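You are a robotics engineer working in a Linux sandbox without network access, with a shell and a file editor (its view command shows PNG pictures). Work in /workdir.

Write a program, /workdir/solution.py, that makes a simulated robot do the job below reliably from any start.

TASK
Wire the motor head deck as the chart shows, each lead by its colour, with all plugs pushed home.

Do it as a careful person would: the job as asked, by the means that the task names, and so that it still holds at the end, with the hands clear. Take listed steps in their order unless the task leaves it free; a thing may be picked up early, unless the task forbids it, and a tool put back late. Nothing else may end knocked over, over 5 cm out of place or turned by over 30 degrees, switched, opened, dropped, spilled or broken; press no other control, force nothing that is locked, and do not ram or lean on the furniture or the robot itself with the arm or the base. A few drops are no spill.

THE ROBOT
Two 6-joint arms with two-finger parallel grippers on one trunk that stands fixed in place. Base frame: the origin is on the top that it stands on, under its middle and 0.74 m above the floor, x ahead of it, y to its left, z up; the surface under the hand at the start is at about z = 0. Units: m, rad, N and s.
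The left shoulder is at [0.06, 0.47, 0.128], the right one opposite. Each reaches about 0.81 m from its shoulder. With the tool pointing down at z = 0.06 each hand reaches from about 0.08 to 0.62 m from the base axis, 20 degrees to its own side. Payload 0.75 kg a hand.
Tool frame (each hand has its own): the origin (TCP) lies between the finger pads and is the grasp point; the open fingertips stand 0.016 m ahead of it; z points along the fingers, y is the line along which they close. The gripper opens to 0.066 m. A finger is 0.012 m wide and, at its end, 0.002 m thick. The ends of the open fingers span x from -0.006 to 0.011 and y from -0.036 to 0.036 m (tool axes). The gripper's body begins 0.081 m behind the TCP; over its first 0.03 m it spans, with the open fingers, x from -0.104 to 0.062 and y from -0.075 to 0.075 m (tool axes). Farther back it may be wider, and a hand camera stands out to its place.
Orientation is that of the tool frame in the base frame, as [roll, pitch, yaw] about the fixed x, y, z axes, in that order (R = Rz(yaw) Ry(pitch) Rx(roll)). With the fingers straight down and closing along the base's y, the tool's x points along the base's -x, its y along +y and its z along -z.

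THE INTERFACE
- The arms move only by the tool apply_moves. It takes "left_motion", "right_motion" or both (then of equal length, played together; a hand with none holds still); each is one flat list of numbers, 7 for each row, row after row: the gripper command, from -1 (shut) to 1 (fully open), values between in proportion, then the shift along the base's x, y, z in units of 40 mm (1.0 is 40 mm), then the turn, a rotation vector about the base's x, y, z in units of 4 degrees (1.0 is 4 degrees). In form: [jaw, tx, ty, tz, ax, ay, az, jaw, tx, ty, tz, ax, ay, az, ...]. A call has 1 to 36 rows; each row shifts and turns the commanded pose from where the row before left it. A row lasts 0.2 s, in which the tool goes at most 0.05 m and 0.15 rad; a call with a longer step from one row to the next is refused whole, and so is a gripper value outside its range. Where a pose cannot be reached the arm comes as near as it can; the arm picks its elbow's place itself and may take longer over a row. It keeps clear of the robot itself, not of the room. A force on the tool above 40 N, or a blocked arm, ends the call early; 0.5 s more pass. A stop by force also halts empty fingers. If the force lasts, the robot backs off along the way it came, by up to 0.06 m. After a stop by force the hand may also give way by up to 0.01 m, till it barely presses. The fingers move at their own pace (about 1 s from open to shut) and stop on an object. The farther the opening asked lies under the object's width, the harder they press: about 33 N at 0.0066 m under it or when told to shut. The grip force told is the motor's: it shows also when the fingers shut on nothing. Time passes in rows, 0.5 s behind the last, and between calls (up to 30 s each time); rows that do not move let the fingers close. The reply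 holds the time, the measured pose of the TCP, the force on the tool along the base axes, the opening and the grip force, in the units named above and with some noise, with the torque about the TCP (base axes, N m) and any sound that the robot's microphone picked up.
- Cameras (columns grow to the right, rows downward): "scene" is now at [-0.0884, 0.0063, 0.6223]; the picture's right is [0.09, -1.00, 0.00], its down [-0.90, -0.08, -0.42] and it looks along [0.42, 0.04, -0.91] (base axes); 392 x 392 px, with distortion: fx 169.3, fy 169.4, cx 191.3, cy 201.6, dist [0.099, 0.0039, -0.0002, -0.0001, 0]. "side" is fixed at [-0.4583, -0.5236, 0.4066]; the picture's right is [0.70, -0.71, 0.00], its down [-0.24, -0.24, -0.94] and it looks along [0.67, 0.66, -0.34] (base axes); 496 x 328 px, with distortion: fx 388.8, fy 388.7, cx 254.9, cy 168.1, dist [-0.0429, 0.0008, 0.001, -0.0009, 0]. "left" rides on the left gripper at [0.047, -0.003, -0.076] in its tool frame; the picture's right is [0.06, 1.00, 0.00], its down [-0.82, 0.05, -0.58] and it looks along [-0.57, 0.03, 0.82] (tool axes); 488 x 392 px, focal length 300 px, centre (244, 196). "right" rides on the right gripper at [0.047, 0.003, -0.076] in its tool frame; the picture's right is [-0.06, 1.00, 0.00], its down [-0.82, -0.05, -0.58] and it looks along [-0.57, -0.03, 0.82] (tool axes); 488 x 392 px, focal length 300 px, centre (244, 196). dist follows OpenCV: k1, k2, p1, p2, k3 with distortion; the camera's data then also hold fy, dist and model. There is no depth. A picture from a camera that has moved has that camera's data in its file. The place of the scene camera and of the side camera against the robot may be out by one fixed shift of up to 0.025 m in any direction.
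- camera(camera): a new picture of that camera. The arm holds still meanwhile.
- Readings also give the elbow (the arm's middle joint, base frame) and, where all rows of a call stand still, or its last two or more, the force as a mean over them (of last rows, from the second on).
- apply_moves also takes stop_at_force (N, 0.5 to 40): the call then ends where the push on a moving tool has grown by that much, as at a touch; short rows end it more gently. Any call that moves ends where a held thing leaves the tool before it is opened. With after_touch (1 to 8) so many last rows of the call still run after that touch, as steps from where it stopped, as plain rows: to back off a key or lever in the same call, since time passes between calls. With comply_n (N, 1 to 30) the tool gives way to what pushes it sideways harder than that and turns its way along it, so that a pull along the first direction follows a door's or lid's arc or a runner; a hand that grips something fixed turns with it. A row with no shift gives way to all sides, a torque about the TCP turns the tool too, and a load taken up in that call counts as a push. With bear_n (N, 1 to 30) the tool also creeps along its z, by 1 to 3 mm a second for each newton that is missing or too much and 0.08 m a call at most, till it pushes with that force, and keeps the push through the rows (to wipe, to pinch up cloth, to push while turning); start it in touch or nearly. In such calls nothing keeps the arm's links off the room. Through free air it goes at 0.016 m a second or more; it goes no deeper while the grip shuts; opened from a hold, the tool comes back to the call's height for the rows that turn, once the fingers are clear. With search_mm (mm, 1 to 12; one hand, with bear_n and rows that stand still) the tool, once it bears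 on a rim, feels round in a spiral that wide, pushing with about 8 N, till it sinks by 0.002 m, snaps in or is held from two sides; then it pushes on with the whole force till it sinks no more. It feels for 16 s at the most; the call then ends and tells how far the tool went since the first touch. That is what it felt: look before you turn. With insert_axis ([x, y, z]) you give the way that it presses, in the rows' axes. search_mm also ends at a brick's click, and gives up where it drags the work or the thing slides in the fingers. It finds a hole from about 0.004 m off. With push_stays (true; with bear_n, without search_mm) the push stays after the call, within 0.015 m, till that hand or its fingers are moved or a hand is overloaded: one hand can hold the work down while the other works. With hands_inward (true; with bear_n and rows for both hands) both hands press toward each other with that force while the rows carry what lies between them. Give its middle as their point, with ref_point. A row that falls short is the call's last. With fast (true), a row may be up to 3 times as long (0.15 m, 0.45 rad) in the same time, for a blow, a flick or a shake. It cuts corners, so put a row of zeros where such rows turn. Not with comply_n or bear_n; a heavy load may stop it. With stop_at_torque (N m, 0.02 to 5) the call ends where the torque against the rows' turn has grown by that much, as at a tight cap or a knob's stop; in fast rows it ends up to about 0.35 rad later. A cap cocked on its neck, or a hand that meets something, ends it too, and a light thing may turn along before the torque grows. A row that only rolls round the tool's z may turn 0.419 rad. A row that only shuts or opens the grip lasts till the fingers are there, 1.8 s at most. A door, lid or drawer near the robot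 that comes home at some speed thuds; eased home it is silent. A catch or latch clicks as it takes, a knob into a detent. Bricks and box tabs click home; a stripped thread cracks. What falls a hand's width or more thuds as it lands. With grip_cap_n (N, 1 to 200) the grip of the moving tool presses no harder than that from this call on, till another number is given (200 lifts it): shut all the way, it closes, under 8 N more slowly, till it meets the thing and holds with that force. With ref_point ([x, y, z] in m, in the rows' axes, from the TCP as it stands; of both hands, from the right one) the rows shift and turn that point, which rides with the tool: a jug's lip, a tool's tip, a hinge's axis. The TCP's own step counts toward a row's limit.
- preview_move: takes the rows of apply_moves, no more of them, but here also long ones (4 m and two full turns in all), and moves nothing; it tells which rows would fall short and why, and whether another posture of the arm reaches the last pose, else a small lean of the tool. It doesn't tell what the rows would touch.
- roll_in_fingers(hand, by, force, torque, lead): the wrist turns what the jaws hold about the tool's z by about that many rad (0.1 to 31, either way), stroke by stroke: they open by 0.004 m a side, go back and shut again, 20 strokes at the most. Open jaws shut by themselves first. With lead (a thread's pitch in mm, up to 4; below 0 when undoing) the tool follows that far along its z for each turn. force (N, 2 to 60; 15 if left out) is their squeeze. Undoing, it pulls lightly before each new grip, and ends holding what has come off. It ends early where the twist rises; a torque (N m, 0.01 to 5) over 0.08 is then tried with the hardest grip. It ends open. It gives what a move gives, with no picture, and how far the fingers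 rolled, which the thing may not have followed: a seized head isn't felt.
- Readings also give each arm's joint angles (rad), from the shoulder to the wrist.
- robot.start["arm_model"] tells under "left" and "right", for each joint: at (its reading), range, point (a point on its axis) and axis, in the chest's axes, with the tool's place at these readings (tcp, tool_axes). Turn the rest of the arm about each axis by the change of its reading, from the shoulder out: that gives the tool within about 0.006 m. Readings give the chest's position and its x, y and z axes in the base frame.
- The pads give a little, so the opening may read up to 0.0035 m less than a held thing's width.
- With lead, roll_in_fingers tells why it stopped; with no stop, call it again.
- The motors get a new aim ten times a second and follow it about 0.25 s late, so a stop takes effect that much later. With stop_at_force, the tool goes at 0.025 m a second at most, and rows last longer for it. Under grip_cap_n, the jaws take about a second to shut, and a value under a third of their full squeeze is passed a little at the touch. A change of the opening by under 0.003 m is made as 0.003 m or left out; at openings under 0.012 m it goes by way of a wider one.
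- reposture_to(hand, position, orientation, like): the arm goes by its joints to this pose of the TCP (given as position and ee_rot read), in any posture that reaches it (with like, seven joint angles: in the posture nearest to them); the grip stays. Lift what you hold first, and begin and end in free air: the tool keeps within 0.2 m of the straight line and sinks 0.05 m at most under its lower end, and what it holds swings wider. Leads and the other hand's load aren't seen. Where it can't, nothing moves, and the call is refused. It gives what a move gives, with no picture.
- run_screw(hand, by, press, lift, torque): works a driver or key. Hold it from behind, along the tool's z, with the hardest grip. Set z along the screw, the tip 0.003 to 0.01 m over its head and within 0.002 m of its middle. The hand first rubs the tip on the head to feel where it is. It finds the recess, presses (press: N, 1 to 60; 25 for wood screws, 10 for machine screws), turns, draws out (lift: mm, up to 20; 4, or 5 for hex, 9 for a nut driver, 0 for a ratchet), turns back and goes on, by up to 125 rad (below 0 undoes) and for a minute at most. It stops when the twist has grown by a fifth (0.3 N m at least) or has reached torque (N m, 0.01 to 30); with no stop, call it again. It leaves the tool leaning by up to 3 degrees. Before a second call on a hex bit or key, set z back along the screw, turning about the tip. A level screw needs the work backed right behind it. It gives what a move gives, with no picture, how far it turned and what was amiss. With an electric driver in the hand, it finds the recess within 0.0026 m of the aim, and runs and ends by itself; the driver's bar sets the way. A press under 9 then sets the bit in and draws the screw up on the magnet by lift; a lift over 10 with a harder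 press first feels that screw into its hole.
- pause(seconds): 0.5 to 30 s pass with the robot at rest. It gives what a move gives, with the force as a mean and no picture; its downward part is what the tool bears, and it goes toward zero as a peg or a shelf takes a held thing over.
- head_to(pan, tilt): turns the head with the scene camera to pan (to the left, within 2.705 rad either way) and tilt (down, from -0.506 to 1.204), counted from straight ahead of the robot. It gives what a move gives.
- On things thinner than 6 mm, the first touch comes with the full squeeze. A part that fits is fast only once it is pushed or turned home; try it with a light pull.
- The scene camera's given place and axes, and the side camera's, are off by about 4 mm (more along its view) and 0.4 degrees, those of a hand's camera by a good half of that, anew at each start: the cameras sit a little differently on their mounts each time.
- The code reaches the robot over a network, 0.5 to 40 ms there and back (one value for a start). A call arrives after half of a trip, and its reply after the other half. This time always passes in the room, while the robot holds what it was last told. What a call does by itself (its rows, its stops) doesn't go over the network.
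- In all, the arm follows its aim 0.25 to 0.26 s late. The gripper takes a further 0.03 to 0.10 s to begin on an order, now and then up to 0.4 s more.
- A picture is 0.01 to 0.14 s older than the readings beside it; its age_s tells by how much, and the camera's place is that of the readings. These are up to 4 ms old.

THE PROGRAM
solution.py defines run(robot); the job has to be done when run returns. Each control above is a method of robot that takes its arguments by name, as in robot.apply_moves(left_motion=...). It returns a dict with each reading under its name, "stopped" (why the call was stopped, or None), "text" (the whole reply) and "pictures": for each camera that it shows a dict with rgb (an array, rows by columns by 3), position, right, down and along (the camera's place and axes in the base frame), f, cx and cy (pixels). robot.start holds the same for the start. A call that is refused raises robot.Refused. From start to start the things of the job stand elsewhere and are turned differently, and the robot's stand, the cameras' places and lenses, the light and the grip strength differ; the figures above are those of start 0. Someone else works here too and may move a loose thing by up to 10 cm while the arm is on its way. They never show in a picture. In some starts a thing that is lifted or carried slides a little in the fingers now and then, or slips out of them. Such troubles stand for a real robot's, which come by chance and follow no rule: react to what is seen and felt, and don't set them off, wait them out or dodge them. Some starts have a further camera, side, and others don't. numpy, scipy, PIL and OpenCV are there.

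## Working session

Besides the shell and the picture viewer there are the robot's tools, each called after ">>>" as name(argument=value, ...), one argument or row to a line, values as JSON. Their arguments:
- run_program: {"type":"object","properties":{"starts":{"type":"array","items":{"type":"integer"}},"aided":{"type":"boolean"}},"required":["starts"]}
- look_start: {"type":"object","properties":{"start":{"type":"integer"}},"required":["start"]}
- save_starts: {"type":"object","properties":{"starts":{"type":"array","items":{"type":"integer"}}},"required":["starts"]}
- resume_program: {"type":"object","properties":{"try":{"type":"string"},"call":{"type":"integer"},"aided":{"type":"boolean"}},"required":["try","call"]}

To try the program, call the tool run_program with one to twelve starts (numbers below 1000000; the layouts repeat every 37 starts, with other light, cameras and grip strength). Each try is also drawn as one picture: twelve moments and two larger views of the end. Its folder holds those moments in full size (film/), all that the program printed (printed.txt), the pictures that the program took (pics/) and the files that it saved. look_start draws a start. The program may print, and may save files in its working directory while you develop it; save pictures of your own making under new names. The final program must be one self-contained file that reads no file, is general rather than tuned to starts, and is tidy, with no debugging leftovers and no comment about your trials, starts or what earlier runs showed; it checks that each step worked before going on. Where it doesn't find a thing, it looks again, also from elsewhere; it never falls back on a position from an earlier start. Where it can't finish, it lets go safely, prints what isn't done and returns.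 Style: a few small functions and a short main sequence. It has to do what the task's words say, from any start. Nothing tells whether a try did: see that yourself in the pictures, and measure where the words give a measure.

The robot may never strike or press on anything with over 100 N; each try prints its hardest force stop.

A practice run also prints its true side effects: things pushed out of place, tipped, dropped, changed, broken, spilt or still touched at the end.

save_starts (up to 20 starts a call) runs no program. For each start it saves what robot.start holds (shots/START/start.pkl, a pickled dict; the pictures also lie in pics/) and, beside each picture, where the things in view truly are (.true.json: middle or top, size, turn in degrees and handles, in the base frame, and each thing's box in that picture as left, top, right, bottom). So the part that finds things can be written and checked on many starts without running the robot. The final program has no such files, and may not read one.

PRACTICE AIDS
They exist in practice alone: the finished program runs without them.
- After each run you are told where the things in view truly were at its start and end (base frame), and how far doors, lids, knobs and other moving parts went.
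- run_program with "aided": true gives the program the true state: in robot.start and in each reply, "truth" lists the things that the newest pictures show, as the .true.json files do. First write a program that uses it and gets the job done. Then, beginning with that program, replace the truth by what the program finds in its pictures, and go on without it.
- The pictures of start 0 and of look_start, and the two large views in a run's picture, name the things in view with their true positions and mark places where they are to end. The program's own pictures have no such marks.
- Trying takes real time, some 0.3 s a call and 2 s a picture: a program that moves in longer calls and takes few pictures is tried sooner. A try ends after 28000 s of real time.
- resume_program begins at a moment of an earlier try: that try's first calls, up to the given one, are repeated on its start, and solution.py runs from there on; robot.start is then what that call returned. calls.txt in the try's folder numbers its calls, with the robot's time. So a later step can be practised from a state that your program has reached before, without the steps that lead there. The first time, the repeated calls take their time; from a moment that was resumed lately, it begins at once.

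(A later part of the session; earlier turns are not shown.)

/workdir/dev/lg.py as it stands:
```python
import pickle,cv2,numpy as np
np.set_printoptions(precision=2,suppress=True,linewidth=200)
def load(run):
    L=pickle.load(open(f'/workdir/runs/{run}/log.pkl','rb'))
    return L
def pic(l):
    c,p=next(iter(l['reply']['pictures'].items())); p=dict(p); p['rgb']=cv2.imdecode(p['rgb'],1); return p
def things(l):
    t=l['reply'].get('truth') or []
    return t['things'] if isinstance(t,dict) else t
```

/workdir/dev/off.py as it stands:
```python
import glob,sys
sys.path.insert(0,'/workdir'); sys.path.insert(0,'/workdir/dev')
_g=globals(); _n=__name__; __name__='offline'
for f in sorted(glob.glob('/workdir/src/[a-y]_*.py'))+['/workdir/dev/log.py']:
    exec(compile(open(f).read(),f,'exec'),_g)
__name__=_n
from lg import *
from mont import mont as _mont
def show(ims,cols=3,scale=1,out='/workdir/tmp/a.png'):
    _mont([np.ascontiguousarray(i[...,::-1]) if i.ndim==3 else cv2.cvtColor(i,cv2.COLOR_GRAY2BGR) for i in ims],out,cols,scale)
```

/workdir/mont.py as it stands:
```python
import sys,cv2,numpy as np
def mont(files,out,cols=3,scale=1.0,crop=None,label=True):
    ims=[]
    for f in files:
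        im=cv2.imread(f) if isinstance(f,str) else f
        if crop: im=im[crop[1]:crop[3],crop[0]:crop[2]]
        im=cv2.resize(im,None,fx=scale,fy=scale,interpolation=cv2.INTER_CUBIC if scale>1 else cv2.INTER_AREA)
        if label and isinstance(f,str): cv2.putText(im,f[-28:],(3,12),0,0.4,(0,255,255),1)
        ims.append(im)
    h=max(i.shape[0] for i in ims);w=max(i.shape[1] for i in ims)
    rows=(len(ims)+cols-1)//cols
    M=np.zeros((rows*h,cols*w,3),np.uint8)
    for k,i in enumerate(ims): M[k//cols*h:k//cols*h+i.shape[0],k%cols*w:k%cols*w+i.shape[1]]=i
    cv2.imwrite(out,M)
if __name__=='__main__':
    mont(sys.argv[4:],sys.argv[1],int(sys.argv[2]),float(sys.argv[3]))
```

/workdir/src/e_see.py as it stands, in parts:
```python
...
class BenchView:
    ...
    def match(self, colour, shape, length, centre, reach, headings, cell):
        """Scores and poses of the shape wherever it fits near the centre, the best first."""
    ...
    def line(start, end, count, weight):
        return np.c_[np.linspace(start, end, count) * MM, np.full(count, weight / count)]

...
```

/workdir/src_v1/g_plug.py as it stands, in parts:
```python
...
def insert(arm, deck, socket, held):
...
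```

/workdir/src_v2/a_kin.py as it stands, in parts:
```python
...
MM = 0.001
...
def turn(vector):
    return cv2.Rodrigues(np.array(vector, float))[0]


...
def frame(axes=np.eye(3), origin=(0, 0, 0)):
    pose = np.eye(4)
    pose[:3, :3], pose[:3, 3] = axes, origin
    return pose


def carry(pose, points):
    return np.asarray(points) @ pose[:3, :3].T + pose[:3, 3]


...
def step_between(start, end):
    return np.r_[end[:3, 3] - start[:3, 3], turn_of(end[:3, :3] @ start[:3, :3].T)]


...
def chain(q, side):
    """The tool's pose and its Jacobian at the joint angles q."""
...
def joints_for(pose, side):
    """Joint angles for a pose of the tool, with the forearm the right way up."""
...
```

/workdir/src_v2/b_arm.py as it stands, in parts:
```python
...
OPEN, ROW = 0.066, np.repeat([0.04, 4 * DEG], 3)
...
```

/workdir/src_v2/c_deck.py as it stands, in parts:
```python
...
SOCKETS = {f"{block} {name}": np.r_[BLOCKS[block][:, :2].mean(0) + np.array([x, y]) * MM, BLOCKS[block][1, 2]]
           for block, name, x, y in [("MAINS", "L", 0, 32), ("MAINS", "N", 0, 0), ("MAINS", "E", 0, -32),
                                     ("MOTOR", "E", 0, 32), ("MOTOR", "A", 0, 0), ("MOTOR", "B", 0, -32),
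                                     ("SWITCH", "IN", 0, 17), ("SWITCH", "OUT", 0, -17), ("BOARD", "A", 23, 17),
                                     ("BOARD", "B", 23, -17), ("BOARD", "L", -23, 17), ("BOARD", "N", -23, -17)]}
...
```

```bash
cd /workdir && cat > dev/jl.py <<'E'
from off import *
def trace(name,hand):
    """per apply_moves call of this hand: index, commanded joints per row, measured joints, reply"""
    L=load(name); C=[l for l in L if 'call' in l]; side=1 if hand=='left' else -1
    def rd(r): return frame(Rotation.from_euler("xyz", r[hand+"_ee_rot"]).as_matrix(), r[hand+"_position"])
    cmd=None; out=[]
    for i,l in enumerate(C):
        r=l['reply']
        if cmd is None and hand+'_position' in r: cmd=rd(r)
        if l['call']!='apply_moves' or hand+'_motion' not in l['args']: continue
        rows=np.reshape(l['args'][hand+'_motion'],(-1,7)); qs=[]
        for row in rows:
            s=row[1:]*ROW; cmd=frame(turn(s[3:])@cmd[:3,:3],cmd[:3,3]+s[:3]); qs.append(joints_for(cmd,side))
        reading=rd(r)
        rounded=np.delete(r[hand+"_joint angles"],2); pose,J=chain(rounded,side)
        q=rounded+np.clip(np.linalg.lstsq(J,step_between(pose,reading))[0],-0.001,0.001)
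        out.append(dict(i=i,qs=np.array(qs),q=q,r=r,args=l['args'],cmd=cmd,reading=reading,J=J))
        if r['stopped'] or 'out of reach' in r['text'] or 'bear_n' in l['args']: cmd=reading; out[-1]['reset']=True
    return out
E
cat > dev/t41.py <<'E'
from jl import *
T=trace(sys.argv[1],sys.argv[2]); a,b=map(int,sys.argv[3:5])
np.set_printoptions(precision=1,suppress=True,linewidth=220,formatter={'float':lambda x:'%6.1f'%x})
for p,t in zip(T,T[1:]):
    if a<=t['i']<b:
        print(t['i'],len(t['qs']),'dcmd',(t['qs'][-1]-p['qs'][-1])*1e3,'dq',(t['q']-p['q'])*1e3,'e',(t['qs'][-1]-t['q'])*1e3,'F',np.array(t['r'][sys.argv[2]+'_ft_force']))
print(T[0]['J'].round(2)); print([t for t in T if t['i']>=a][0]['J'][:3]*10)
E
python3 dev/t41.py 021_start0 right 88 133
```

```text
89 19 dcmd [ 473.3  494.9  174.7 -152.2 -579.3   -3.5] dq [ 456.5  474.7  181.3 -129.0 -578.3  -32.0] e [  14.8   16.6   -3.1  -35.8   -6.9   40.4] F [   0.4   -0.1    1.8]
90 1 dcmd [   4.4   23.5    5.5  -13.0  -24.0   13.5] dq [   4.8   24.3    4.7  -18.4  -26.0   18.0] e [  14.4   15.8   -2.3  -30.4   -4.9   35.9] F [   0.6   -0.6    1.5]
92 1 dcmd [  -0.3    8.0   18.1    3.5  -24.0    2.1] dq [   1.7   10.3   17.4    5.5  -23.0    1.0] e [  12.5   13.4   -1.5  -32.4   -5.9   37.1] F [  -0.6   -0.1    1.4]
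93 1 dcmd [ -10.3  -21.5    0.9   -8.5   -0.2    0.6] dq [  -0.7    0.0    4.7   -6.1  -10.0    2.0] e [   2.8   -8.1   -5.3  -34.8    3.9   35.7] F [   0.0    3.0    0.0]
94 1 dcmd [  -0.1   -3.3  -19.0    0.6   14.9   -0.8] dq [  -0.5   -1.3   -6.2   -7.0   19.3    2.0] e [   3.3  -10.1  -18.1  -27.2   -0.5   32.9] F [   0.6    0.4   -1.8]
95 1 dcmd [   0.0   -1.4   18.6   15.3  -16.6    0.3] dq [   0.2    0.0    0.2    9.2  -15.8    2.0] e [   3.1  -11.5    0.2  -21.2   -1.3   31.2] F [   1.1    3.9   -0.6]
96 4 dcmd [  -1.8   28.0   12.1  -12.8  -15.2    0.1] dq [  -0.6    5.0   14.8   -4.2  -20.4    0.0] e [   1.9   11.5   -2.5  -29.7    4.0   31.2] F [  -0.2    1.0    1.6]
97 3 dcmd [  -0.0    6.6    5.3   -3.0  -11.6    4.4] dq [  -0.8    4.5    2.8   -4.6  -12.1    7.0] e [   2.7   13.6   -0.0  -28.2    4.4   28.7] F [   0.4    2.8    2.3]
98 1 dcmd [  -1.5  -12.4  -37.4   15.2   33.9  -21.3] dq [  -1.9   -0.1  -15.0   22.6   32.0  -23.0] e [   3.1    1.3  -22.4  -35.6    6.4   30.4] F [  -1.0   -1.4   -1.6]
99 1 dcmd [   0.0   -0.1   -6.2  -21.7   -0.1    0.4] dq [  -0.5   -0.1   -4.8  -25.0    2.0   -2.1] e [   3.6    1.4  -23.8  -32.3    4.3   32.9] F [  -0.9   -2.3    0.3]
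100 1 dcmd [   9.2    0.1   -2.1   18.3    0.4   20.5] dq [   0.2   -0.0   -5.0    9.0    5.0   19.1] e [  12.6    1.5  -20.9  -23.0   -0.3   34.4] F [  -0.4   -1.9    0.0]
101 1 dcmd [   3.6    0.2   19.1   -0.3  -11.3    0.5] dq [   2.4    0.4    1.3    7.0  -11.0    4.0] e [  13.9    1.3   -3.0  -30.3   -0.7   30.9] F [  -0.5    1.7    0.2]
102 4 dcmd [  -5.9   15.3   12.0  -18.2  -15.1  -14.6] dq [   0.2    4.4    7.3  -12.0  -15.0  -16.0] e [   7.7   12.2    1.8  -36.5   -0.8   32.3] F [  -1.7   -0.7    7.0]
103 1 dcmd [  -0.4  -34.4   -1.7   11.5   24.0    5.0] dq [  -0.3   -6.8   -0.3    4.0   24.0    2.0] e [   7.7  -15.3    0.3  -28.9   -0.8   35.3] F [   1.3    3.6   -1.0]
104 1 dcmd [   0.0   -3.3    2.8   -0.7  -11.7    0.7] dq [   0.0   -2.9    1.7   -2.3   -8.0    4.4] e [   7.7  -15.8    1.3  -27.3   -4.5   31.7] F [   0.6    4.0    0.0]
105 1 dcmd [  -0.0   -0.0   -0.0    3.9   -0.0   -0.1] dq [  -0.9   -3.2    2.0    1.4   -6.0   -1.4] e [   8.5  -12.6   -0.7  -24.8    1.5   32.9] F [   0.6    4.6   -0.3]
106 1 dcmd [  -0.1   21.3   -0.5    1.1   14.3   -1.0] dq [   0.6    1.9   -0.2    9.3   12.6   -3.0] e [   7.8    6.8   -1.1  -33.0    3.1   34.9] F [  -0.3   -1.7    0.0]
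107 3 dcmd [   1.7   12.1    8.9  -20.2  -30.6   12.1] dq [   1.8   10.8   -1.3  -19.3  -17.9    8.3] e [   7.7    8.1    9.1  -33.9   -9.6   38.6] F [  -0.7   -3.8    7.5]
108 1 dcmd [  -7.0   -1.7  -40.7   15.3   31.1  -21.7] dq [  -0.3    2.2  -19.0   15.0   21.3  -17.3] e [   1.0    4.3  -12.7  -33.6    0.2   34.2] F [  -0.4   -3.6   -0.3]
109 1 dcmd [  -3.1  -19.3   20.3   -0.6   -9.1    0.8] dq [  -3.0   -0.4    2.7    0.8   -7.1   -0.9] e [   0.9  -14.6    4.9  -35.1   -1.8   35.9] F [   1.0    2.7   -0.8]
110 1 dcmd [  -0.2   -2.0   -0.3    1.4   10.6   18.6] dq [  -0.0   -2.9    7.7   -3.8   -1.3   18.9] e [   0.8  -13.7   -3.2  -29.8   10.1   35.6] F [   0.0    4.4   -1.7]
111 1 dcmd [  -0.1   -0.4  -22.2    3.1    5.6   -0.4] dq [  -0.9   -0.7  -11.0    4.1   15.3    2.5] e [   1.6  -13.4  -14.4  -30.8    0.4   32.7] F [  -0.3   -0.4   -2.0]
112 4 dcmd [   4.5   31.8   29.9  -14.9  -36.6  -13.1] dq [  -1.1    4.2   14.2  -16.1  -33.0  -10.5] e [   7.2   14.2    1.3  -29.6   -3.2   30.1] F [  -0.3   -4.0   10.1]
113 1 dcmd [  -6.5  -35.5   -2.7   13.8   22.6  -10.2] dq [  -1.1   -7.3    2.3   11.0   10.0   -7.0] e [   1.8  -14.0   -3.7  -26.8    9.4   26.9] F [   1.0    4.0   -0.8]
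114 1 dcmd [  -0.1   -0.2  -15.7    5.8    9.7   -0.7] dq [   0.1   -1.7   -2.4    4.0   19.0    1.0] e [   1.6  -12.5  -16.9  -25.0    0.1   25.1] F [  -0.7   -0.7   -1.5]
115 1 dcmd [   0.0   -0.1    0.0   -0.7  -15.3    0.8] dq [   0.0    0.8   -2.0    2.0  -17.0   -4.0] e [   1.6  -13.3  -14.9  -27.7    1.8   29.9] F [  -0.7    0.5   -1.5]
116 1 dcmd [   0.0    0.5   16.1    0.8   13.5   -0.7] dq [  -0.3    0.3    0.0   -5.5   11.8    5.0] e [   1.8  -13.1    1.1  -21.4    3.4   24.2] F [   1.2    2.9   -0.6]
117 3 dcmd [   0.6   29.5   12.2    0.1  -30.3   16.6] dq [  -0.1    5.7    7.0   13.5  -18.8    0.9] e [   2.6   10.6    6.3  -34.9   -8.1   39.9] F [  -2.6   -3.6    9.4]
118 1 dcmd [  17.2  -28.0  -27.9   -7.1   28.7    4.7] dq [   7.2    0.5   -9.3  -15.0   22.6   15.1] e [  12.6  -17.9  -12.2  -26.9   -2.0   29.6] F [   0.5   -0.7   -1.7]
119 1 dcmd [   0.0   -4.6    0.1   -0.6  -11.9    0.6] dq [   0.2   -3.8   -2.0    2.0   -7.7   -3.0] e [  12.4  -18.7  -10.1  -29.5   -6.2   33.1] F [  -0.1    0.8   -2.3]
120 1 dcmd [   0.0    0.4   18.9    0.2   -0.1    0.0] dq [  -0.5   -5.5   13.3   -1.8  -12.8    0.7] e [  13.0  -12.9   -4.6  -27.6    6.5   32.5] F [   0.7    3.2   -1.1]
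121 3 dcmd [   1.0   34.1   -3.0   -3.3   -5.8    3.5] dq [   1.1    5.5   -0.3    1.8   -2.6    0.3] e [  12.9   15.7   -7.3  -32.7    3.3   35.6] F [  -0.6   -3.1    5.5]
122 1 dcmd [ -11.3  -40.3    9.9    4.5   20.1  -16.9] dq [  -0.6   -6.7    1.1    3.0   16.4   -8.0] e [   2.2  -17.9    1.4  -31.2    7.0   26.7] F [   0.8    3.4   -0.4]
123 1 dcmd [  -1.7   -5.3    5.9   -4.4  -11.1    0.7] dq [  -1.6   -7.0    3.7   -6.0    0.0   -6.0] e [   2.1  -16.2    3.6  -29.6   -4.1   33.4] F [   1.1    3.9   -1.3]
124 1 dcmd [  -0.1   17.6    1.5    0.6   -4.8   19.8] dq [   0.8   -0.0    2.8   -2.0   -7.2   14.0] e [   1.2    1.5    2.3  -27.0   -1.7   39.2] F [  -0.2    0.6    0.7]
125 1 dcmd [  -0.1    4.3   -0.2   11.6   -0.0   -0.4] dq [  -1.3   -0.8    1.7    8.0   -1.8    4.0] e [   2.4    6.6    0.5  -23.4    0.1   34.8] F [   0.0    0.8    1.7]
126 4 dcmd [   5.1   13.9    7.5  -16.8  -16.8   -9.8] dq [   0.0    8.3    5.7  -10.0  -23.3   -5.0] e [   7.5   12.2    2.3  -30.2    6.6   30.0] F [  -0.1    2.0    4.0]
127 1 dcmd [  -8.2    8.1  -56.2   17.9   36.4  -16.5] dq [  -1.2   11.5  -35.1   14.0   38.6  -11.5] e [   0.6    8.9  -18.9  -26.4    4.4   25.1] F [  -1.4   -3.0   -0.5]
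128 1 dcmd [  -1.8    3.1   -3.6  -10.1    0.0    0.3] dq [  -1.5    1.9   -4.3   -9.0    2.7   -1.5] e [   0.3   10.1  -18.2  -27.5    1.7   26.9] F [  -1.1   -2.7   -0.6]
129 1 dcmd [  -0.1   -0.1   -0.1   13.0  -10.3   -0.0] dq [  -0.8    3.0   -3.0    7.6   -4.4   -0.4] e [   1.1    7.0  -15.3  -22.1   -4.2   27.3] F [  -1.5   -2.9   -0.4]
130 1 dcmd [   0.1  -17.5   19.8   -0.1   -0.2    0.2] dq [  -0.9   -0.6    1.7    1.4   -3.6    0.4] e [   2.1  -10.0    2.8  -23.6   -0.9   27.1] F [  -0.2    2.2    0.4]
131 3 dcmd [   8.7   26.4   10.9  -14.4  -16.4   17.9] dq [   1.9    4.4    6.3   -5.0  -17.0    7.0] e [   8.8   12.0    7.4  -32.9   -0.2   38.0] F [  -1.0   -2.0    9.7]
[[  -0.1    0.1   -0.1   -0.1   -0.2    0.0]
 [   0.2    0.1   -0.1    0.2   -0.1    0.0]
 [   0.0   -0.2   -0.3   -0.0   -0.0    0.0]
 [   0.0   -0.6   -0.6    0.8   -0.6    0.0]
 [   0.0    0.8    0.8    0.6    0.8   -0.0]
 [   1.0    0.0    0.0    0.1   -0.0   -1.0]]
[[  -4.6   -0.1   -0.8   -1.3   -0.1    0.0]
 [   1.5   -0.3   -3.0    0.2   -1.8   -0.0]
 [   0.0   -4.8   -3.6   -0.2   -0.8   -0.0]]
```

```bash
cd /workdir && cat > dev/t42.py <<'E'
from jl import *
L=load(sys.argv[1]); C=[l for l in L if 'call' in l]; hand=sys.argv[2]; a,b=map(int,sys.argv[3:5])
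for i in range(a,b):
    r=C[i]['reply']
    if hand+'_position' in r: print(i,r['t'],C[i]['call'],[k for k in C[i]['args']],r[hand+'_position'],r[hand+'_joint angles'],r[hand+'_ft_force'])
E
python3 dev/t42.py 021_start0 left 86 110; python3 - <<'E'
import sys; sys.path.insert(0,'/workdir/dev')
from jl import *
np.set_printoptions(precision=1,suppress=True,linewidth=220,formatter={'float':lambda x:'%6.1f'%x})
# calls with no command change
for name in ('021_start0','021_start1'):
  for hand in ('left','right'):
    T=trace(name,hand)
    for p,t in zip(T,T[1:]):
        if abs(t['qs']-p['qs'][-1]).max()<1e-4 and 'reset' not in p and len(t['qs'])==5: print(name,t['i'],len(t['qs']),list(t['args'])[1:],'dq',(t['q']-p['q'])*1e3,(t['reading']-p['reading'])[:3,3]*1e3)
E
```

```text
86 132.2 apply_moves ['right_motion'] [0.4036, 0.354, 0.1935] [0.293, 0.305, 0.0, 1.339, 0.065, 1.93, 0.169] [-0.1, -0.8, -0.3]
87 133.7 apply_moves ['right_motion'] [0.4036, 0.354, 0.1935] [0.293, 0.305, 0.0, 1.339, 0.065, 1.93, 0.169] [0.1, -0.4, 0.2]
89 138.1 apply_moves ['right_motion'] [0.4036, 0.354, 0.1934] [0.293, 0.305, 0.0, 1.339, 0.065, 1.93, 0.169] [0.6, -0.3, -0.3]
90 138.8 apply_moves ['right_motion'] [0.4036, 0.354, 0.1934] [0.293, 0.305, 0.0, 1.339, 0.065, 1.93, 0.169] [-0.1, 0.4, 0.2]
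92 139.6 apply_moves ['right_motion'] [0.4036, 0.354, 0.1934] [0.293, 0.305, 0.0, 1.339, 0.065, 1.93, 0.169] [-0.4, 0.3, 0.4]
93 140.4 apply_moves ['right_motion'] [0.4036, 0.3539, 0.1934] [0.293, 0.305, 0.0, 1.339, 0.065, 1.93, 0.169] [-0.6, 1.8, 0.0]
94 141.1 apply_moves ['right_motion'] [0.4036, 0.3539, 0.1934] [0.293, 0.305, 0.0, 1.339, 0.065, 1.93, 0.169] [-0.2, -0.2, -0.2]
95 141.8 apply_moves ['right_motion'] [0.4036, 0.3539, 0.1934] [0.293, 0.305, 0.0, 1.339, 0.065, 1.93, 0.169] [-1.1, 0.5, 0.3]
96 143.2 apply_moves ['right_motion'] [0.4036, 0.3539, 0.1934] [0.293, 0.305, 0.0, 1.339, 0.065, 1.93, 0.169] [0.0, 0.1, -0.1]
97 144.3 apply_moves ['right_motion'] [0.4036, 0.3539, 0.1934] [0.293, 0.305, 0.0, 1.339, 0.065, 1.93, 0.169] [-1.1, 0.0, 0.3]
98 145.1 apply_moves ['right_motion'] [0.4036, 0.3539, 0.1934] [0.293, 0.305, 0.0, 1.339, 0.065, 1.93, 0.169] [-0.3, -0.1, 0.1]
99 145.8 apply_moves ['right_motion'] [0.4036, 0.3539, 0.1933] [0.293, 0.305, 0.0, 1.339, 0.065, 1.93, 0.169] [-0.9, 0.5, -0.5]
100 146.6 apply_moves ['right_motion'] [0.4036, 0.3539, 0.1933] [0.293, 0.305, 0.0, 1.339, 0.065, 1.93, 0.169] [-0.5, 0.3, 0.9]
101 147.3 apply_moves ['right_motion'] [0.4036, 0.3539, 0.1933] [0.293, 0.305, 0.0, 1.339, 0.065, 1.93, 0.169] [0.2, 0.4, 0.2]
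102 148.6 apply_moves ['right_motion'] [0.4036, 0.3539, 0.1933] [0.293, 0.305, 0.0, 1.339, 0.065, 1.93, 0.169] [-0.4, 0.1, 1.2]
103 149.5 apply_moves ['right_motion'] [0.4036, 0.3539, 0.1933] [0.293, 0.305, 0.0, 1.339, 0.065, 1.93, 0.169] [0.0, -1.0, 0.1]
104 150.3 apply_moves ['right_motion'] [0.4036, 0.3539, 0.1933] [0.293, 0.305, 0.0, 1.339, 0.065, 1.93, 0.171] [0.8, -0.7, 0.4]
105 151.1 apply_moves ['right_motion'] [0.4036, 0.3539, 0.1933] [0.293, 0.305, 0.0, 1.339, 0.065, 1.93, 0.171] [-0.4, 0.0, 0.4]
106 151.8 apply_moves ['right_motion'] [0.4036, 0.3539, 0.1933] [0.293, 0.305, 0.0, 1.339, 0.065, 1.93, 0.171] [-0.6, 0.2, 0.4]
107 152.9 apply_moves ['right_motion'] [0.4036, 0.3538, 0.1933] [0.293, 0.305, 0.0, 1.339, 0.065, 1.93, 0.171] [-0.1, -0.4, 0.1]
108 153.7 apply_moves ['right_motion'] [0.4036, 0.3538, 0.1933] [0.293, 0.305, 0.0, 1.339, 0.065, 1.93, 0.171] [0.7, 1.0, -0.5]
109 154.4 apply_moves ['right_motion'] [0.4036, 0.3538, 0.1933] [0.293, 0.305, 0.0, 1.339, 0.065, 1.93, 0.171] [-0.1, -0.2, -0.1]
021_start0 1107 5 [] dq [  -0.2    1.0   -1.8    1.1    0.9   -2.8] [   0.0   -0.1    0.4]
021_start0 1160 5 [] dq [  -0.3   -0.6   -2.4    2.0    1.5   -2.3] [  -0.5    0.3    0.8]
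021_start0 1210 5 [] dq [   1.0    1.1   -3.3    0.0    1.1   -5.8] [   0.0   -0.1    0.8]
021_start0 87 5 [] dq [   1.0    1.8   -3.7   -3.8    2.3    4.9] [   0.5   -0.1    0.5]
021_start0 140 5 [] dq [  -1.3    1.5   -1.4    1.1    0.5    6.3] [   0.3    0.2   -0.1]
021_start0 194 5 [] dq [  -0.6    2.0   -4.6    0.0    2.3    2.0] [   0.6    0.1    0.7]
021_start0 247 5 [] dq [  -0.5    0.6   -1.6    0.0    0.4   -0.6] [   0.2    0.0    0.3]
021_start0 319 5 [] dq [  -0.2    0.9   -2.0    0.0    0.6    1.4] [   0.1    0.0    0.5]
021_start0 378 5 [] dq [  -0.4    0.4   -3.2    0.0    1.6    1.4] [   0.3    0.0    0.4]
021_start0 434 5 [] dq [  -1.5    3.1   -4.2    0.1    2.6    1.3] [   0.8    0.2    0.6]
021_start0 484 5 [] dq [  -0.1    0.6   -2.2    0.2    1.5    1.5] [   0.1    0.3    0.7]
021_start0 573 5 [] dq [  -2.9   -0.8   -1.7    1.8   -0.5    0.1] [   0.6   -0.4    1.0]
021_start0 633 5 [] dq [  -0.9    0.1   -2.7    0.0    1.5    2.0] [   0.3   -0.2    0.9]
021_start0 688 5 [] dq [   0.0   -0.3   -3.0   -0.9    1.5    2.7] [   0.1   -0.1    1.1]
021_start0 745 5 [] dq [   0.0   -2.5    0.0   -1.6   -1.8    3.7] [  -0.1   -0.2    1.0]
021_start0 847 5 [] dq [  -2.2   -0.1   -3.5    1.6   -0.3    2.3] [   0.6    0.2    1.5]
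021_start0 902 5 [] dq [  -0.2   -0.6   -1.6   -1.9   -0.4    8.6] [   0.4   -0.2    0.9]
021_start0 956 5 [] dq [   0.0    0.3   -2.7    0.0    0.4    1.4] [   0.2    0.2    0.9]
021_start0 1004 5 [] dq [  -1.0   -1.3   -1.5    1.1    1.0    1.4] [  -0.1   -0.1    1.0]
021_start1 86 5 [] dq [  -1.1    0.6   -3.2    0.2    1.7   -2.4] [   0.1    0.2    0.9]
021_start1 219 5 [] dq [  -0.4   -0.7   -1.3    0.5   -0.0    2.1] [   0.0    0.0    0.8]
```

```bash
cd /workdir && cat > dev/t43.py <<'E'
from jl import *
np.set_printoptions(precision=2,suppress=True,linewidth=220)
T=trace('021_start0','right')
D=[]
for p,t in zip(T,T[1:]):
    z=t['reading'][2,3]; xy=t['reading'][:2,3]
    if np.linalg.norm(xy-[0.208,-0.005])<0.03 and z<0.1 and abs(t['q']-p['q']).max()<0.06 and len(t['qs'])==1 and t['r']['right_ft_force'][2]<2:
        D.append((t['qs'][-1]-p['qs'][-1],t['q']-p['q'],t['qs'][-1]-t['q'],p['qs'][-1]-p['q']))
dc,dq,e,e0=(np.array(a)*1e3 for a in zip(*D)); print(len(dc))
for j in range(6):
    A=np.c_[np.ones(len(e)),np.tanh(dq[:,j]/2)]
    c=np.linalg.lstsq(A,e[:,j])[0]; r=e[:,j]-A@c
    m=abs(dq[:,j])>4
    B=np.c_[A,np.delete(e,j,1),dc]
    c2=np.linalg.lstsq(B[m],e[m,j])[0]
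    print(j+1,'sd',e[:,j].std().round(1),'after sign',c,r[m].std().round(1),'full',c2,(e[m,j]-B[m]@c2).std().round(1))
im=np.full((700,1050,3),255,'u1')
for j in range(6):
    ox,oy=175+350*(j%3),175+350*(j//3); m=np.median(e[:,j])
    cv2.line(im,(ox-170,oy),(ox+170,oy),(200,200,200)); cv2.line(im,(ox,oy-170),(ox,oy+170),(200,200,200))
    for x,y in zip(e0[:,j]+dc[:,j]-m,dq[:,j]): cv2.circle(im,(int(ox+4*x),int(oy-4*y)),2,(0,0,200),-1)
    for k in range(-40,41,10): cv2.line(im,(ox+4*k,oy-3),(ox+4*k,oy+3),(0,0,0)); cv2.line(im,(ox-3,oy+4*k),(ox+3,oy+4*k),(0,0,0))
show([im],1)
E
python3 dev/t43.py
```

```text
494
1 sd 8.9 after sign [1.41 6.55] 7.3 full [-0.53  5.43  0.07 -0.04 -0.3  -0.12 -0.06  0.07 -0.01 -0.    0.03 -0.    0.01] 2.5
2 sd 13.8 after sign [-5.73 11.95] 9.3 full [-12.19  12.64   0.15  -0.34  -0.02   0.27   0.12  -0.09  -0.02   0.14  -0.05   0.02  -0.11] 3.8
3 sd 15.1 after sign [-14.93   8.33] 13.3 full [-15.17   7.19  -0.05  -0.22  -0.12  -0.62  -0.15   0.04   0.09   0.02   0.07   0.01   0.05] 5.5
4 sd 21.0 after sign [-9.1   5.21] 19.5 full [-2.68  0.24 -0.38  0.03 -0.09 -0.06 -0.92  0.2  -0.    0.05  0.15  0.04  0.17] 4.7
5 sd 16.7 after sign [1.29 1.15] 16.0 full [-8.44 -2.44 -0.28  0.21 -0.8  -0.02 -0.09  0.18 -0.05  0.4   0.14  0.34 -0.05] 7.3
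6 sd 19.8 after sign [8.92 7.44] 19.7 full [ 1.41  0.67 -0.21  0.1  -0.01 -0.94 -0.04  0.03 -0.06  0.03  0.09 -0.02  0.17] 4.8
```

View /workdir/tmp/a.png

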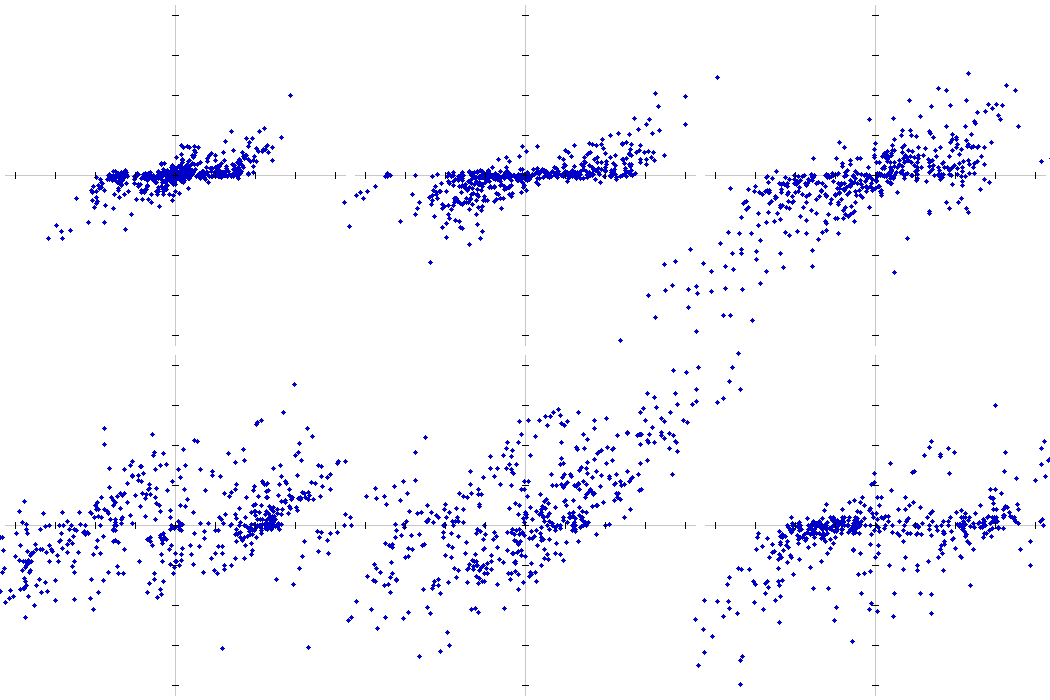

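```bash
cd /workdir && cat > dev/t43.py <<'E'
from jl import *
np.set_printoptions(precision=2,suppress=True,linewidth=220)
name,hand=sys.argv[1:3]
T=trace(name,hand)
G=[[]]
for p,t in zip(T,T[1:]):
    if abs(t['q']-p['q']).max()>0.1: G.append([])
    z=t['reading'][2,3]
    if 0.06<z<0.11 and abs(t['q']-p['q']).max()<0.06 and len(t['qs'])==1 and t['r'][hand+'_ft_force'][2]<2 and t['r'][hand+'_gripper_width']<0.012:
        G[-1].append((t['qs'][-1]-p['qs'][-1],t['q']-p['q'],t['qs'][-1]-t['q'],p['qs'][-1]-p['q']))
D=[]
for g in G:
    if len(g)>15:
        g=np.array(g); m=(np.percentile(g[:,2],90,axis=0)+np.percentile(g[:,2],10,axis=0))/2; g[:,2]-=m; g[:,3]-=m; D+=list(g)
dc,dq,e,e0=np.transpose(D,(1,0,2))*1e3; print(len(dc))
for j in range(6):
    A=np.c_[np.ones(len(e)),np.tanh(dq[:,j]/2)]
    m=abs(dq[:,j])>4
    c=np.linalg.lstsq(A[m],e[m,j])[0]; r=e[:,j]-A@c
    B=np.c_[A,np.delete(e,j,1),dc]
    c2=np.linalg.lstsq(B[m],e[m,j])[0]
    print(j+1,m.sum(),'sd',e[m,j].std().round(1),'after sign',c,r[m].std().round(1),'full',c2,(e[m,j]-B[m]@c2).std().round(1))
im=np.full((700,1050,3),255,'u1')
for j in range(6):
    ox,oy=175+350*(j%3),175+350*(j//3)
    cv2.line(im,(ox-170,oy),(ox+170,oy),(200,200,200)); cv2.line(im,(ox,oy-170),(ox,oy+170),(200,200,200))
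    for x,y in zip(e0[:,j]+dc[:,j],dq[:,j]): cv2.circle(im,(int(ox+4*x),int(oy-4*y)),2,(0,0,200),-1)
    for k in range(-40,41,10): cv2.line(im,(ox+4*k,oy-3),(ox+4*k,oy+3),(0,0,0)); cv2.line(im,(ox-3,oy+4*k),(ox+3,oy+4*k),(0,0,0))
show([im],1)
E
python3 dev/t43.py 021_start2 left;  python3 dev/t43.py 021_start0 right
```

```text
444
1 146 sd 22.2 after sign [ 0.53 12.89] 18.2 full [-0.82  0.01 -0.1   0.1   0.95 -0.25  1.03  0.28  0.03 -0.01 -0.25  0.08 -0.21] 5.9
2 131 sd 22.3 after sign [ 1.49 19.36] 12.1 full [ 2.58  8.5  -0.41 -0.46  0.08 -0.74  0.12  0.08  0.36  0.24 -0.01  0.36  0.01] 7.2
3 234 sd 9.9 after sign [0.36 5.53] 8.3 full [ 0.66  4.55  0.07 -0.14 -0.04 -0.35  0.02 -0.03  0.03  0.21  0.14  0.08  0.1 ] 5.3
4 256 sd 15.5 after sign [0.83 0.6 ] 15.5 full [-0.82 -1.01  0.58  0.   -0.18  0.09 -0.82 -0.16 -0.01 -0.04  0.25 -0.04  0.2 ] 5.4
5 328 sd 19.2 after sign [-0.32  1.69] 19.1 full [ 1.58 -4.01 -0.28 -0.64 -0.7   0.13  0.2   0.09  0.32  0.37 -0.04  0.45 -0.04] 7.4
6 177 sd 24.7 after sign [-0.71  3.51] 24.4 full [-0.91  1.54  0.76 -0.02 -0.26 -1.01  0.08 -0.18  0.03 -0.02  0.24 -0.    0.21] 5.9
494
1 86 sd 6.2 after sign [0.06 5.95] 1.8 full [-0.21  5.73 -0.01 -0.03 -0.12 -0.04  0.15  0.02 -0.   -0.01 -0.02 -0.01 -0.02] 1.3
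2 142 sd 12.0 after sign [ 0.33 12.1 ] 2.5 full [ 0.65 11.94  0.   -0.13  0.08  0.1   0.01 -0.04  0.03  0.07 -0.    0.03  0.01] 2.2
3 251 sd 8.4 after sign [-0.4   7.66] 3.7 full [-0.33  6.81  0.11 -0.05 -0.04 -0.64  0.05 -0.05  0.01  0.07  0.04  0.05  0.02] 2.6
4 296 sd 3.8 after sign [-0.2   1.24] 3.6 full [-0.07 -0.55 -0.01  0.02 -0.05  0.01 -0.53 -0.03 -0.02  0.06  0.2   0.04  0.14] 2.4
5 356 sd 3.9 after sign [-0.18  1.51] 3.6 full [-0.3  -0.84  0.09 -0.   -0.32  0.07  0.02 -0.07  0.05  0.18  0.02  0.25  0.02] 2.9
6 196 sd 4.9 after sign [0.2  1.71] 4.6 full [ 0.18  0.37  0.13  0.05  0.04 -0.8  -0.04 -0.08 -0.05 -0.01  0.12 -0.02  0.16] 2.8
```

View /workdir/tmp/a.png

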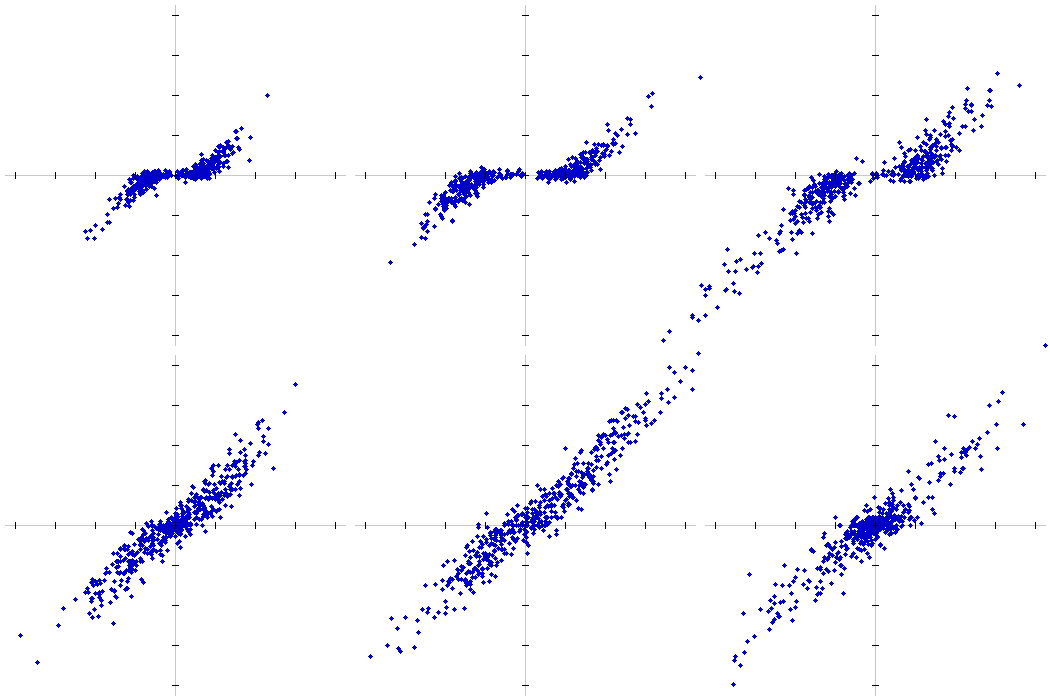

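```bash
cd /workdir && cat > dev/t44.py <<'E'
from jl import *
import re
rows=[]
for r in sorted(glob.glob('/workdir/runs/'+sys.argv[1])):
    name=r.split('/')[-1]; L=load(name); C=[l for l in L if 'call' in l]
    deck=[l['deck'] for l in L if 'deck' in l][0]
    for line in open(r+'/notes.txt'):
        m=re.match(r'\s*([\d.]+) #(\d+) (.*)',line); n=int(m[2]); t=m[3]
        if t.startswith('====='): col=t.split()[1]
        if t.startswith('over'): sock=' '.join(t.split()[1:3]); k=0
        if t.startswith('probe'):
            rep=C[n-1]['reply']; hand=[a for a in C[n-1]['args'] if 'motion' in a][0][:-7]
            P=[p for p in rep['truth'] if p['name']==col+' bullet plug']
            if not P: continue
            p=min(P,key=lambda p:np.linalg.norm(np.array(p['centre'])-rep[hand+'_position']))
            s=carry(deck,SOCKETS[sock])
            d=(s[2]+0.0235-p['centre'][2])/MM
            rows.append((name,sock,k,t[6:9],d,rep[hand+'_ft_force'][2],(np.array(p['centre'])-s)[:2]/MM)); k+=1
for r in rows:
    if r[2]==0: print(*r[:4],'depth %.1f F %.1f'%r[4:6],r[6].round(1))
for k in range(8):
    R=[r for r in rows if r[2]==k]; d=np.array([r[4] for r in R]); F=np.array([r[5] for r in R])
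    print(k,len(R),'in>=2',(d>=1.8).sum(),'top',((d<1.8)&(F>5)).sum(),'undecided',((d<1.8)&(F<=5)).sum())
E
python3 dev/t44.py '021*'
```

```text
021_start0 BOARD L 0 NO  depth 2.9 F 2.3 [-9.6 -1.6]
021_start0 BOARD L 0 NO  depth 0.9 F 1.4 [-10.6  -0.6]
021_start0 BOARD L 0 NO  depth -2.1 F 0.8 [-11.6  -0.6]
021_start0 BOARD L 0 NO  depth 0.9 F 1.4 [-9.6 -0.6]
021_start0 BOARD L 0 NO  depth -1.1 F 1.1 [-10.6  -2.6]
021_start0 BOARD L 0 NO  depth -2.1 F 1.1 [-11.6   0.4]
021_start0 BOARD L 0 NO  depth -0.1 F 2.7 [-11.6  -1.6]
021_start0 BOARD L 0 NO  depth 0.9 F 12.0 [-8.6 -0.6]
021_start0 BOARD L 0 NO  depth -3.1 F 1.5 [-12.6  -5.6]
021_start0 BOARD L 0 NO  depth -0.1 F 7.6 [-13.6  -0.6]
021_start0 BOARD L 0 NO  depth -1.1 F 1.2 [-11.6  -3.6]
021_start0 BOARD L 0 NO  depth -3.1 F 0.6 [-6.6 -5.6]
021_start0 BOARD L 0 NO  depth 3.9 F 3.6 [-9.6 -0.6]
021_start0 BOARD L 0 NO  depth 0.9 F 1.9 [-10.6  -0.6]
021_start0 BOARD L 0 NO  depth -0.1 F 0.7 [-9.6 -1.6]
021_start0 BOARD L 0 NO  depth 3.9 F 4.3 [-9.6 -0.6]
021_start0 MAINS N 0 NO  depth 2.8 F 2.5 [-9.2 -0.3]
021_start0 MAINS N 0 NO  depth 3.8 F 6.0 [-10.2  -0.3]
021_start0 MAINS N 0 NO  depth 2.8 F 5.9 [-10.2  -0.3]
021_start0 BOARD N 0 NO  depth -0.1 F 0.2 [-9.4  0.4]
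021_start1 MAINS L 0 NO  depth -0.2 F 3.6 [1.8 1.6]
021_start1 SWITCH IN 0 NO  depth 2.9 F 3.6 [3.  1.7]
021_start1 SWITCH IN 0 YES depth 3.9 F 5.8 [3.  1.7]
021_start1 BOARD L 0 YES depth 3.9 F 4.5 [2.3 1.2]
021_start1 SWITCH OUT 0 NO  depth -1.1 F 2.1 [ 2.8 -0.3]
021_start1 SWITCH OUT 0 NO  depth 0.9 F 9.1 [3.8 1.7]
021_start1 SWITCH OUT 0 NO  depth -5.1 F 1.1 [4.8 1.7]
021_start1 SWITCH OUT 0 NO  depth 1.9 F 4.9 [2.8 1.7]
021_start2 MAINS L 0 YES depth 4.8 F 5.6 [4.8 0.8]
021_start2 SWITCH IN 0 NO  depth 0.9 F 0.6 [ 4.1 -0.8]
021_start2 SWITCH IN 0 NO  depth -0.1 F 4.5 [7.1 1.2]
021_start2 SWITCH IN 0 NO  depth -0.1 F 0.4 [ 5.1 -0.8]
021_start2 SWITCH IN 0 NO  depth -1.1 F 1.8 [6.1 1.2]
021_start2 MAINS L 0 NO  depth 3.8 F 4.2 [4.8 0.8]
021_start2 MAINS L 0 NO  depth -0.2 F 5.1 [6.8 1.8]
021_start2 MAINS L 0 NO  depth 0.8 F 6.5 [ 5.8 -0.2]
021_start2 MAINS L 0 NO  depth 0.8 F 3.4 [5.8 1.8]
021_start2 MAINS L 0 NO  depth 0.8 F -0.1 [4.8 0.8]
021_start2 MAINS L 0 NO  depth -0.2 F 8.1 [6.8 2.8]
021_start2 MAINS L 0 NO  depth 2.8 F 3.0 [4.8 0.8]
021_start2 MAINS L 0 NO  depth 0.8 F 1.2 [6.8 0.8]
021_start2 MAINS L 0 NO  depth -0.2 F 1.0 [6.8 0.8]
021_start2 MAINS L 0 NO  depth 4.8 F 8.1 [4.8 0.8]
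021_start2 MAINS L 0 NO  depth -0.2 F 6.9 [ 6.8 -0.2]
021_start2 MAINS L 0 NO  depth -0.2 F 7.5 [-0.2 -1.2]
021_start2 MAINS L 0 NO  depth 0.8 F 0.3 [4.8 0.8]
021_start2 MAINS L 0 NO  depth -1.2 F 1.1 [10.8  2.8]
021_start2 MAINS L 0 NO  depth -0.2 F 1.3 [2.8 3.8]
021_start2 BOARD L 0 YES depth 3.9 F 3.8 [5.1 0.5]
021_start2 SWITCH OUT 0 NO  depth 1.9 F 7.6 [5.2 0.2]
021_start2 SWITCH OUT 0 NO  depth 0.9 F 7.8 [4.2 1.2]
021_start2 SWITCH OUT 0 NO  depth 0.9 F 2.4 [ 6.2 -0.8]
021_start2 SWITCH OUT 0 NO  depth -0.1 F 8.6 [ 6.2 -2.8]
021_start2 SWITCH OUT 0 NO  depth 0.9 F 2.0 [4.2 0.2]
021_start2 SWITCH OUT 0 NO  depth -0.1 F 1.4 [8.2 1.2]
021_start2 SWITCH OUT 0 NO  depth -1.1 F 2.8 [ 6.2 -0.8]
021_start3 MAINS L 0 NO  depth -2.2 F 2.0 [-1.3  0.7]
021_start3 MAINS L 0 NO  depth 1.8 F 2.3 [-1.3 -0.3]
021_start3 SWITCH IN 0 NO  depth -3.1 F 0.7 [-3.8 -1.3]
021_start3 BOARD L 0 YES depth 2.9 F 4.9 [-2.4 -0.7]
021_start3 SWITCH OUT 0 NO  depth 1.9 F 2.5 [-2.  -0.3]
021_start3 SWITCH OUT 0 YES depth 2.9 F 3.7 [-3.  -0.3]
0 62 in>=2 19 top 10 undecided 33
1 56 in>=2 13 top 19 undecided 24
2 54 in>=2 12 top 14 undecided 28
3 53 in>=2 4 top 31 undecided 18
4 50 in>=2 7 top 27 undecided 16
5 49 in>=2 8 top 27 undecided 14
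6 47 in>=2 6 top 20 undecided 21
7 47 in>=2 0 top 30 undecided 17
```

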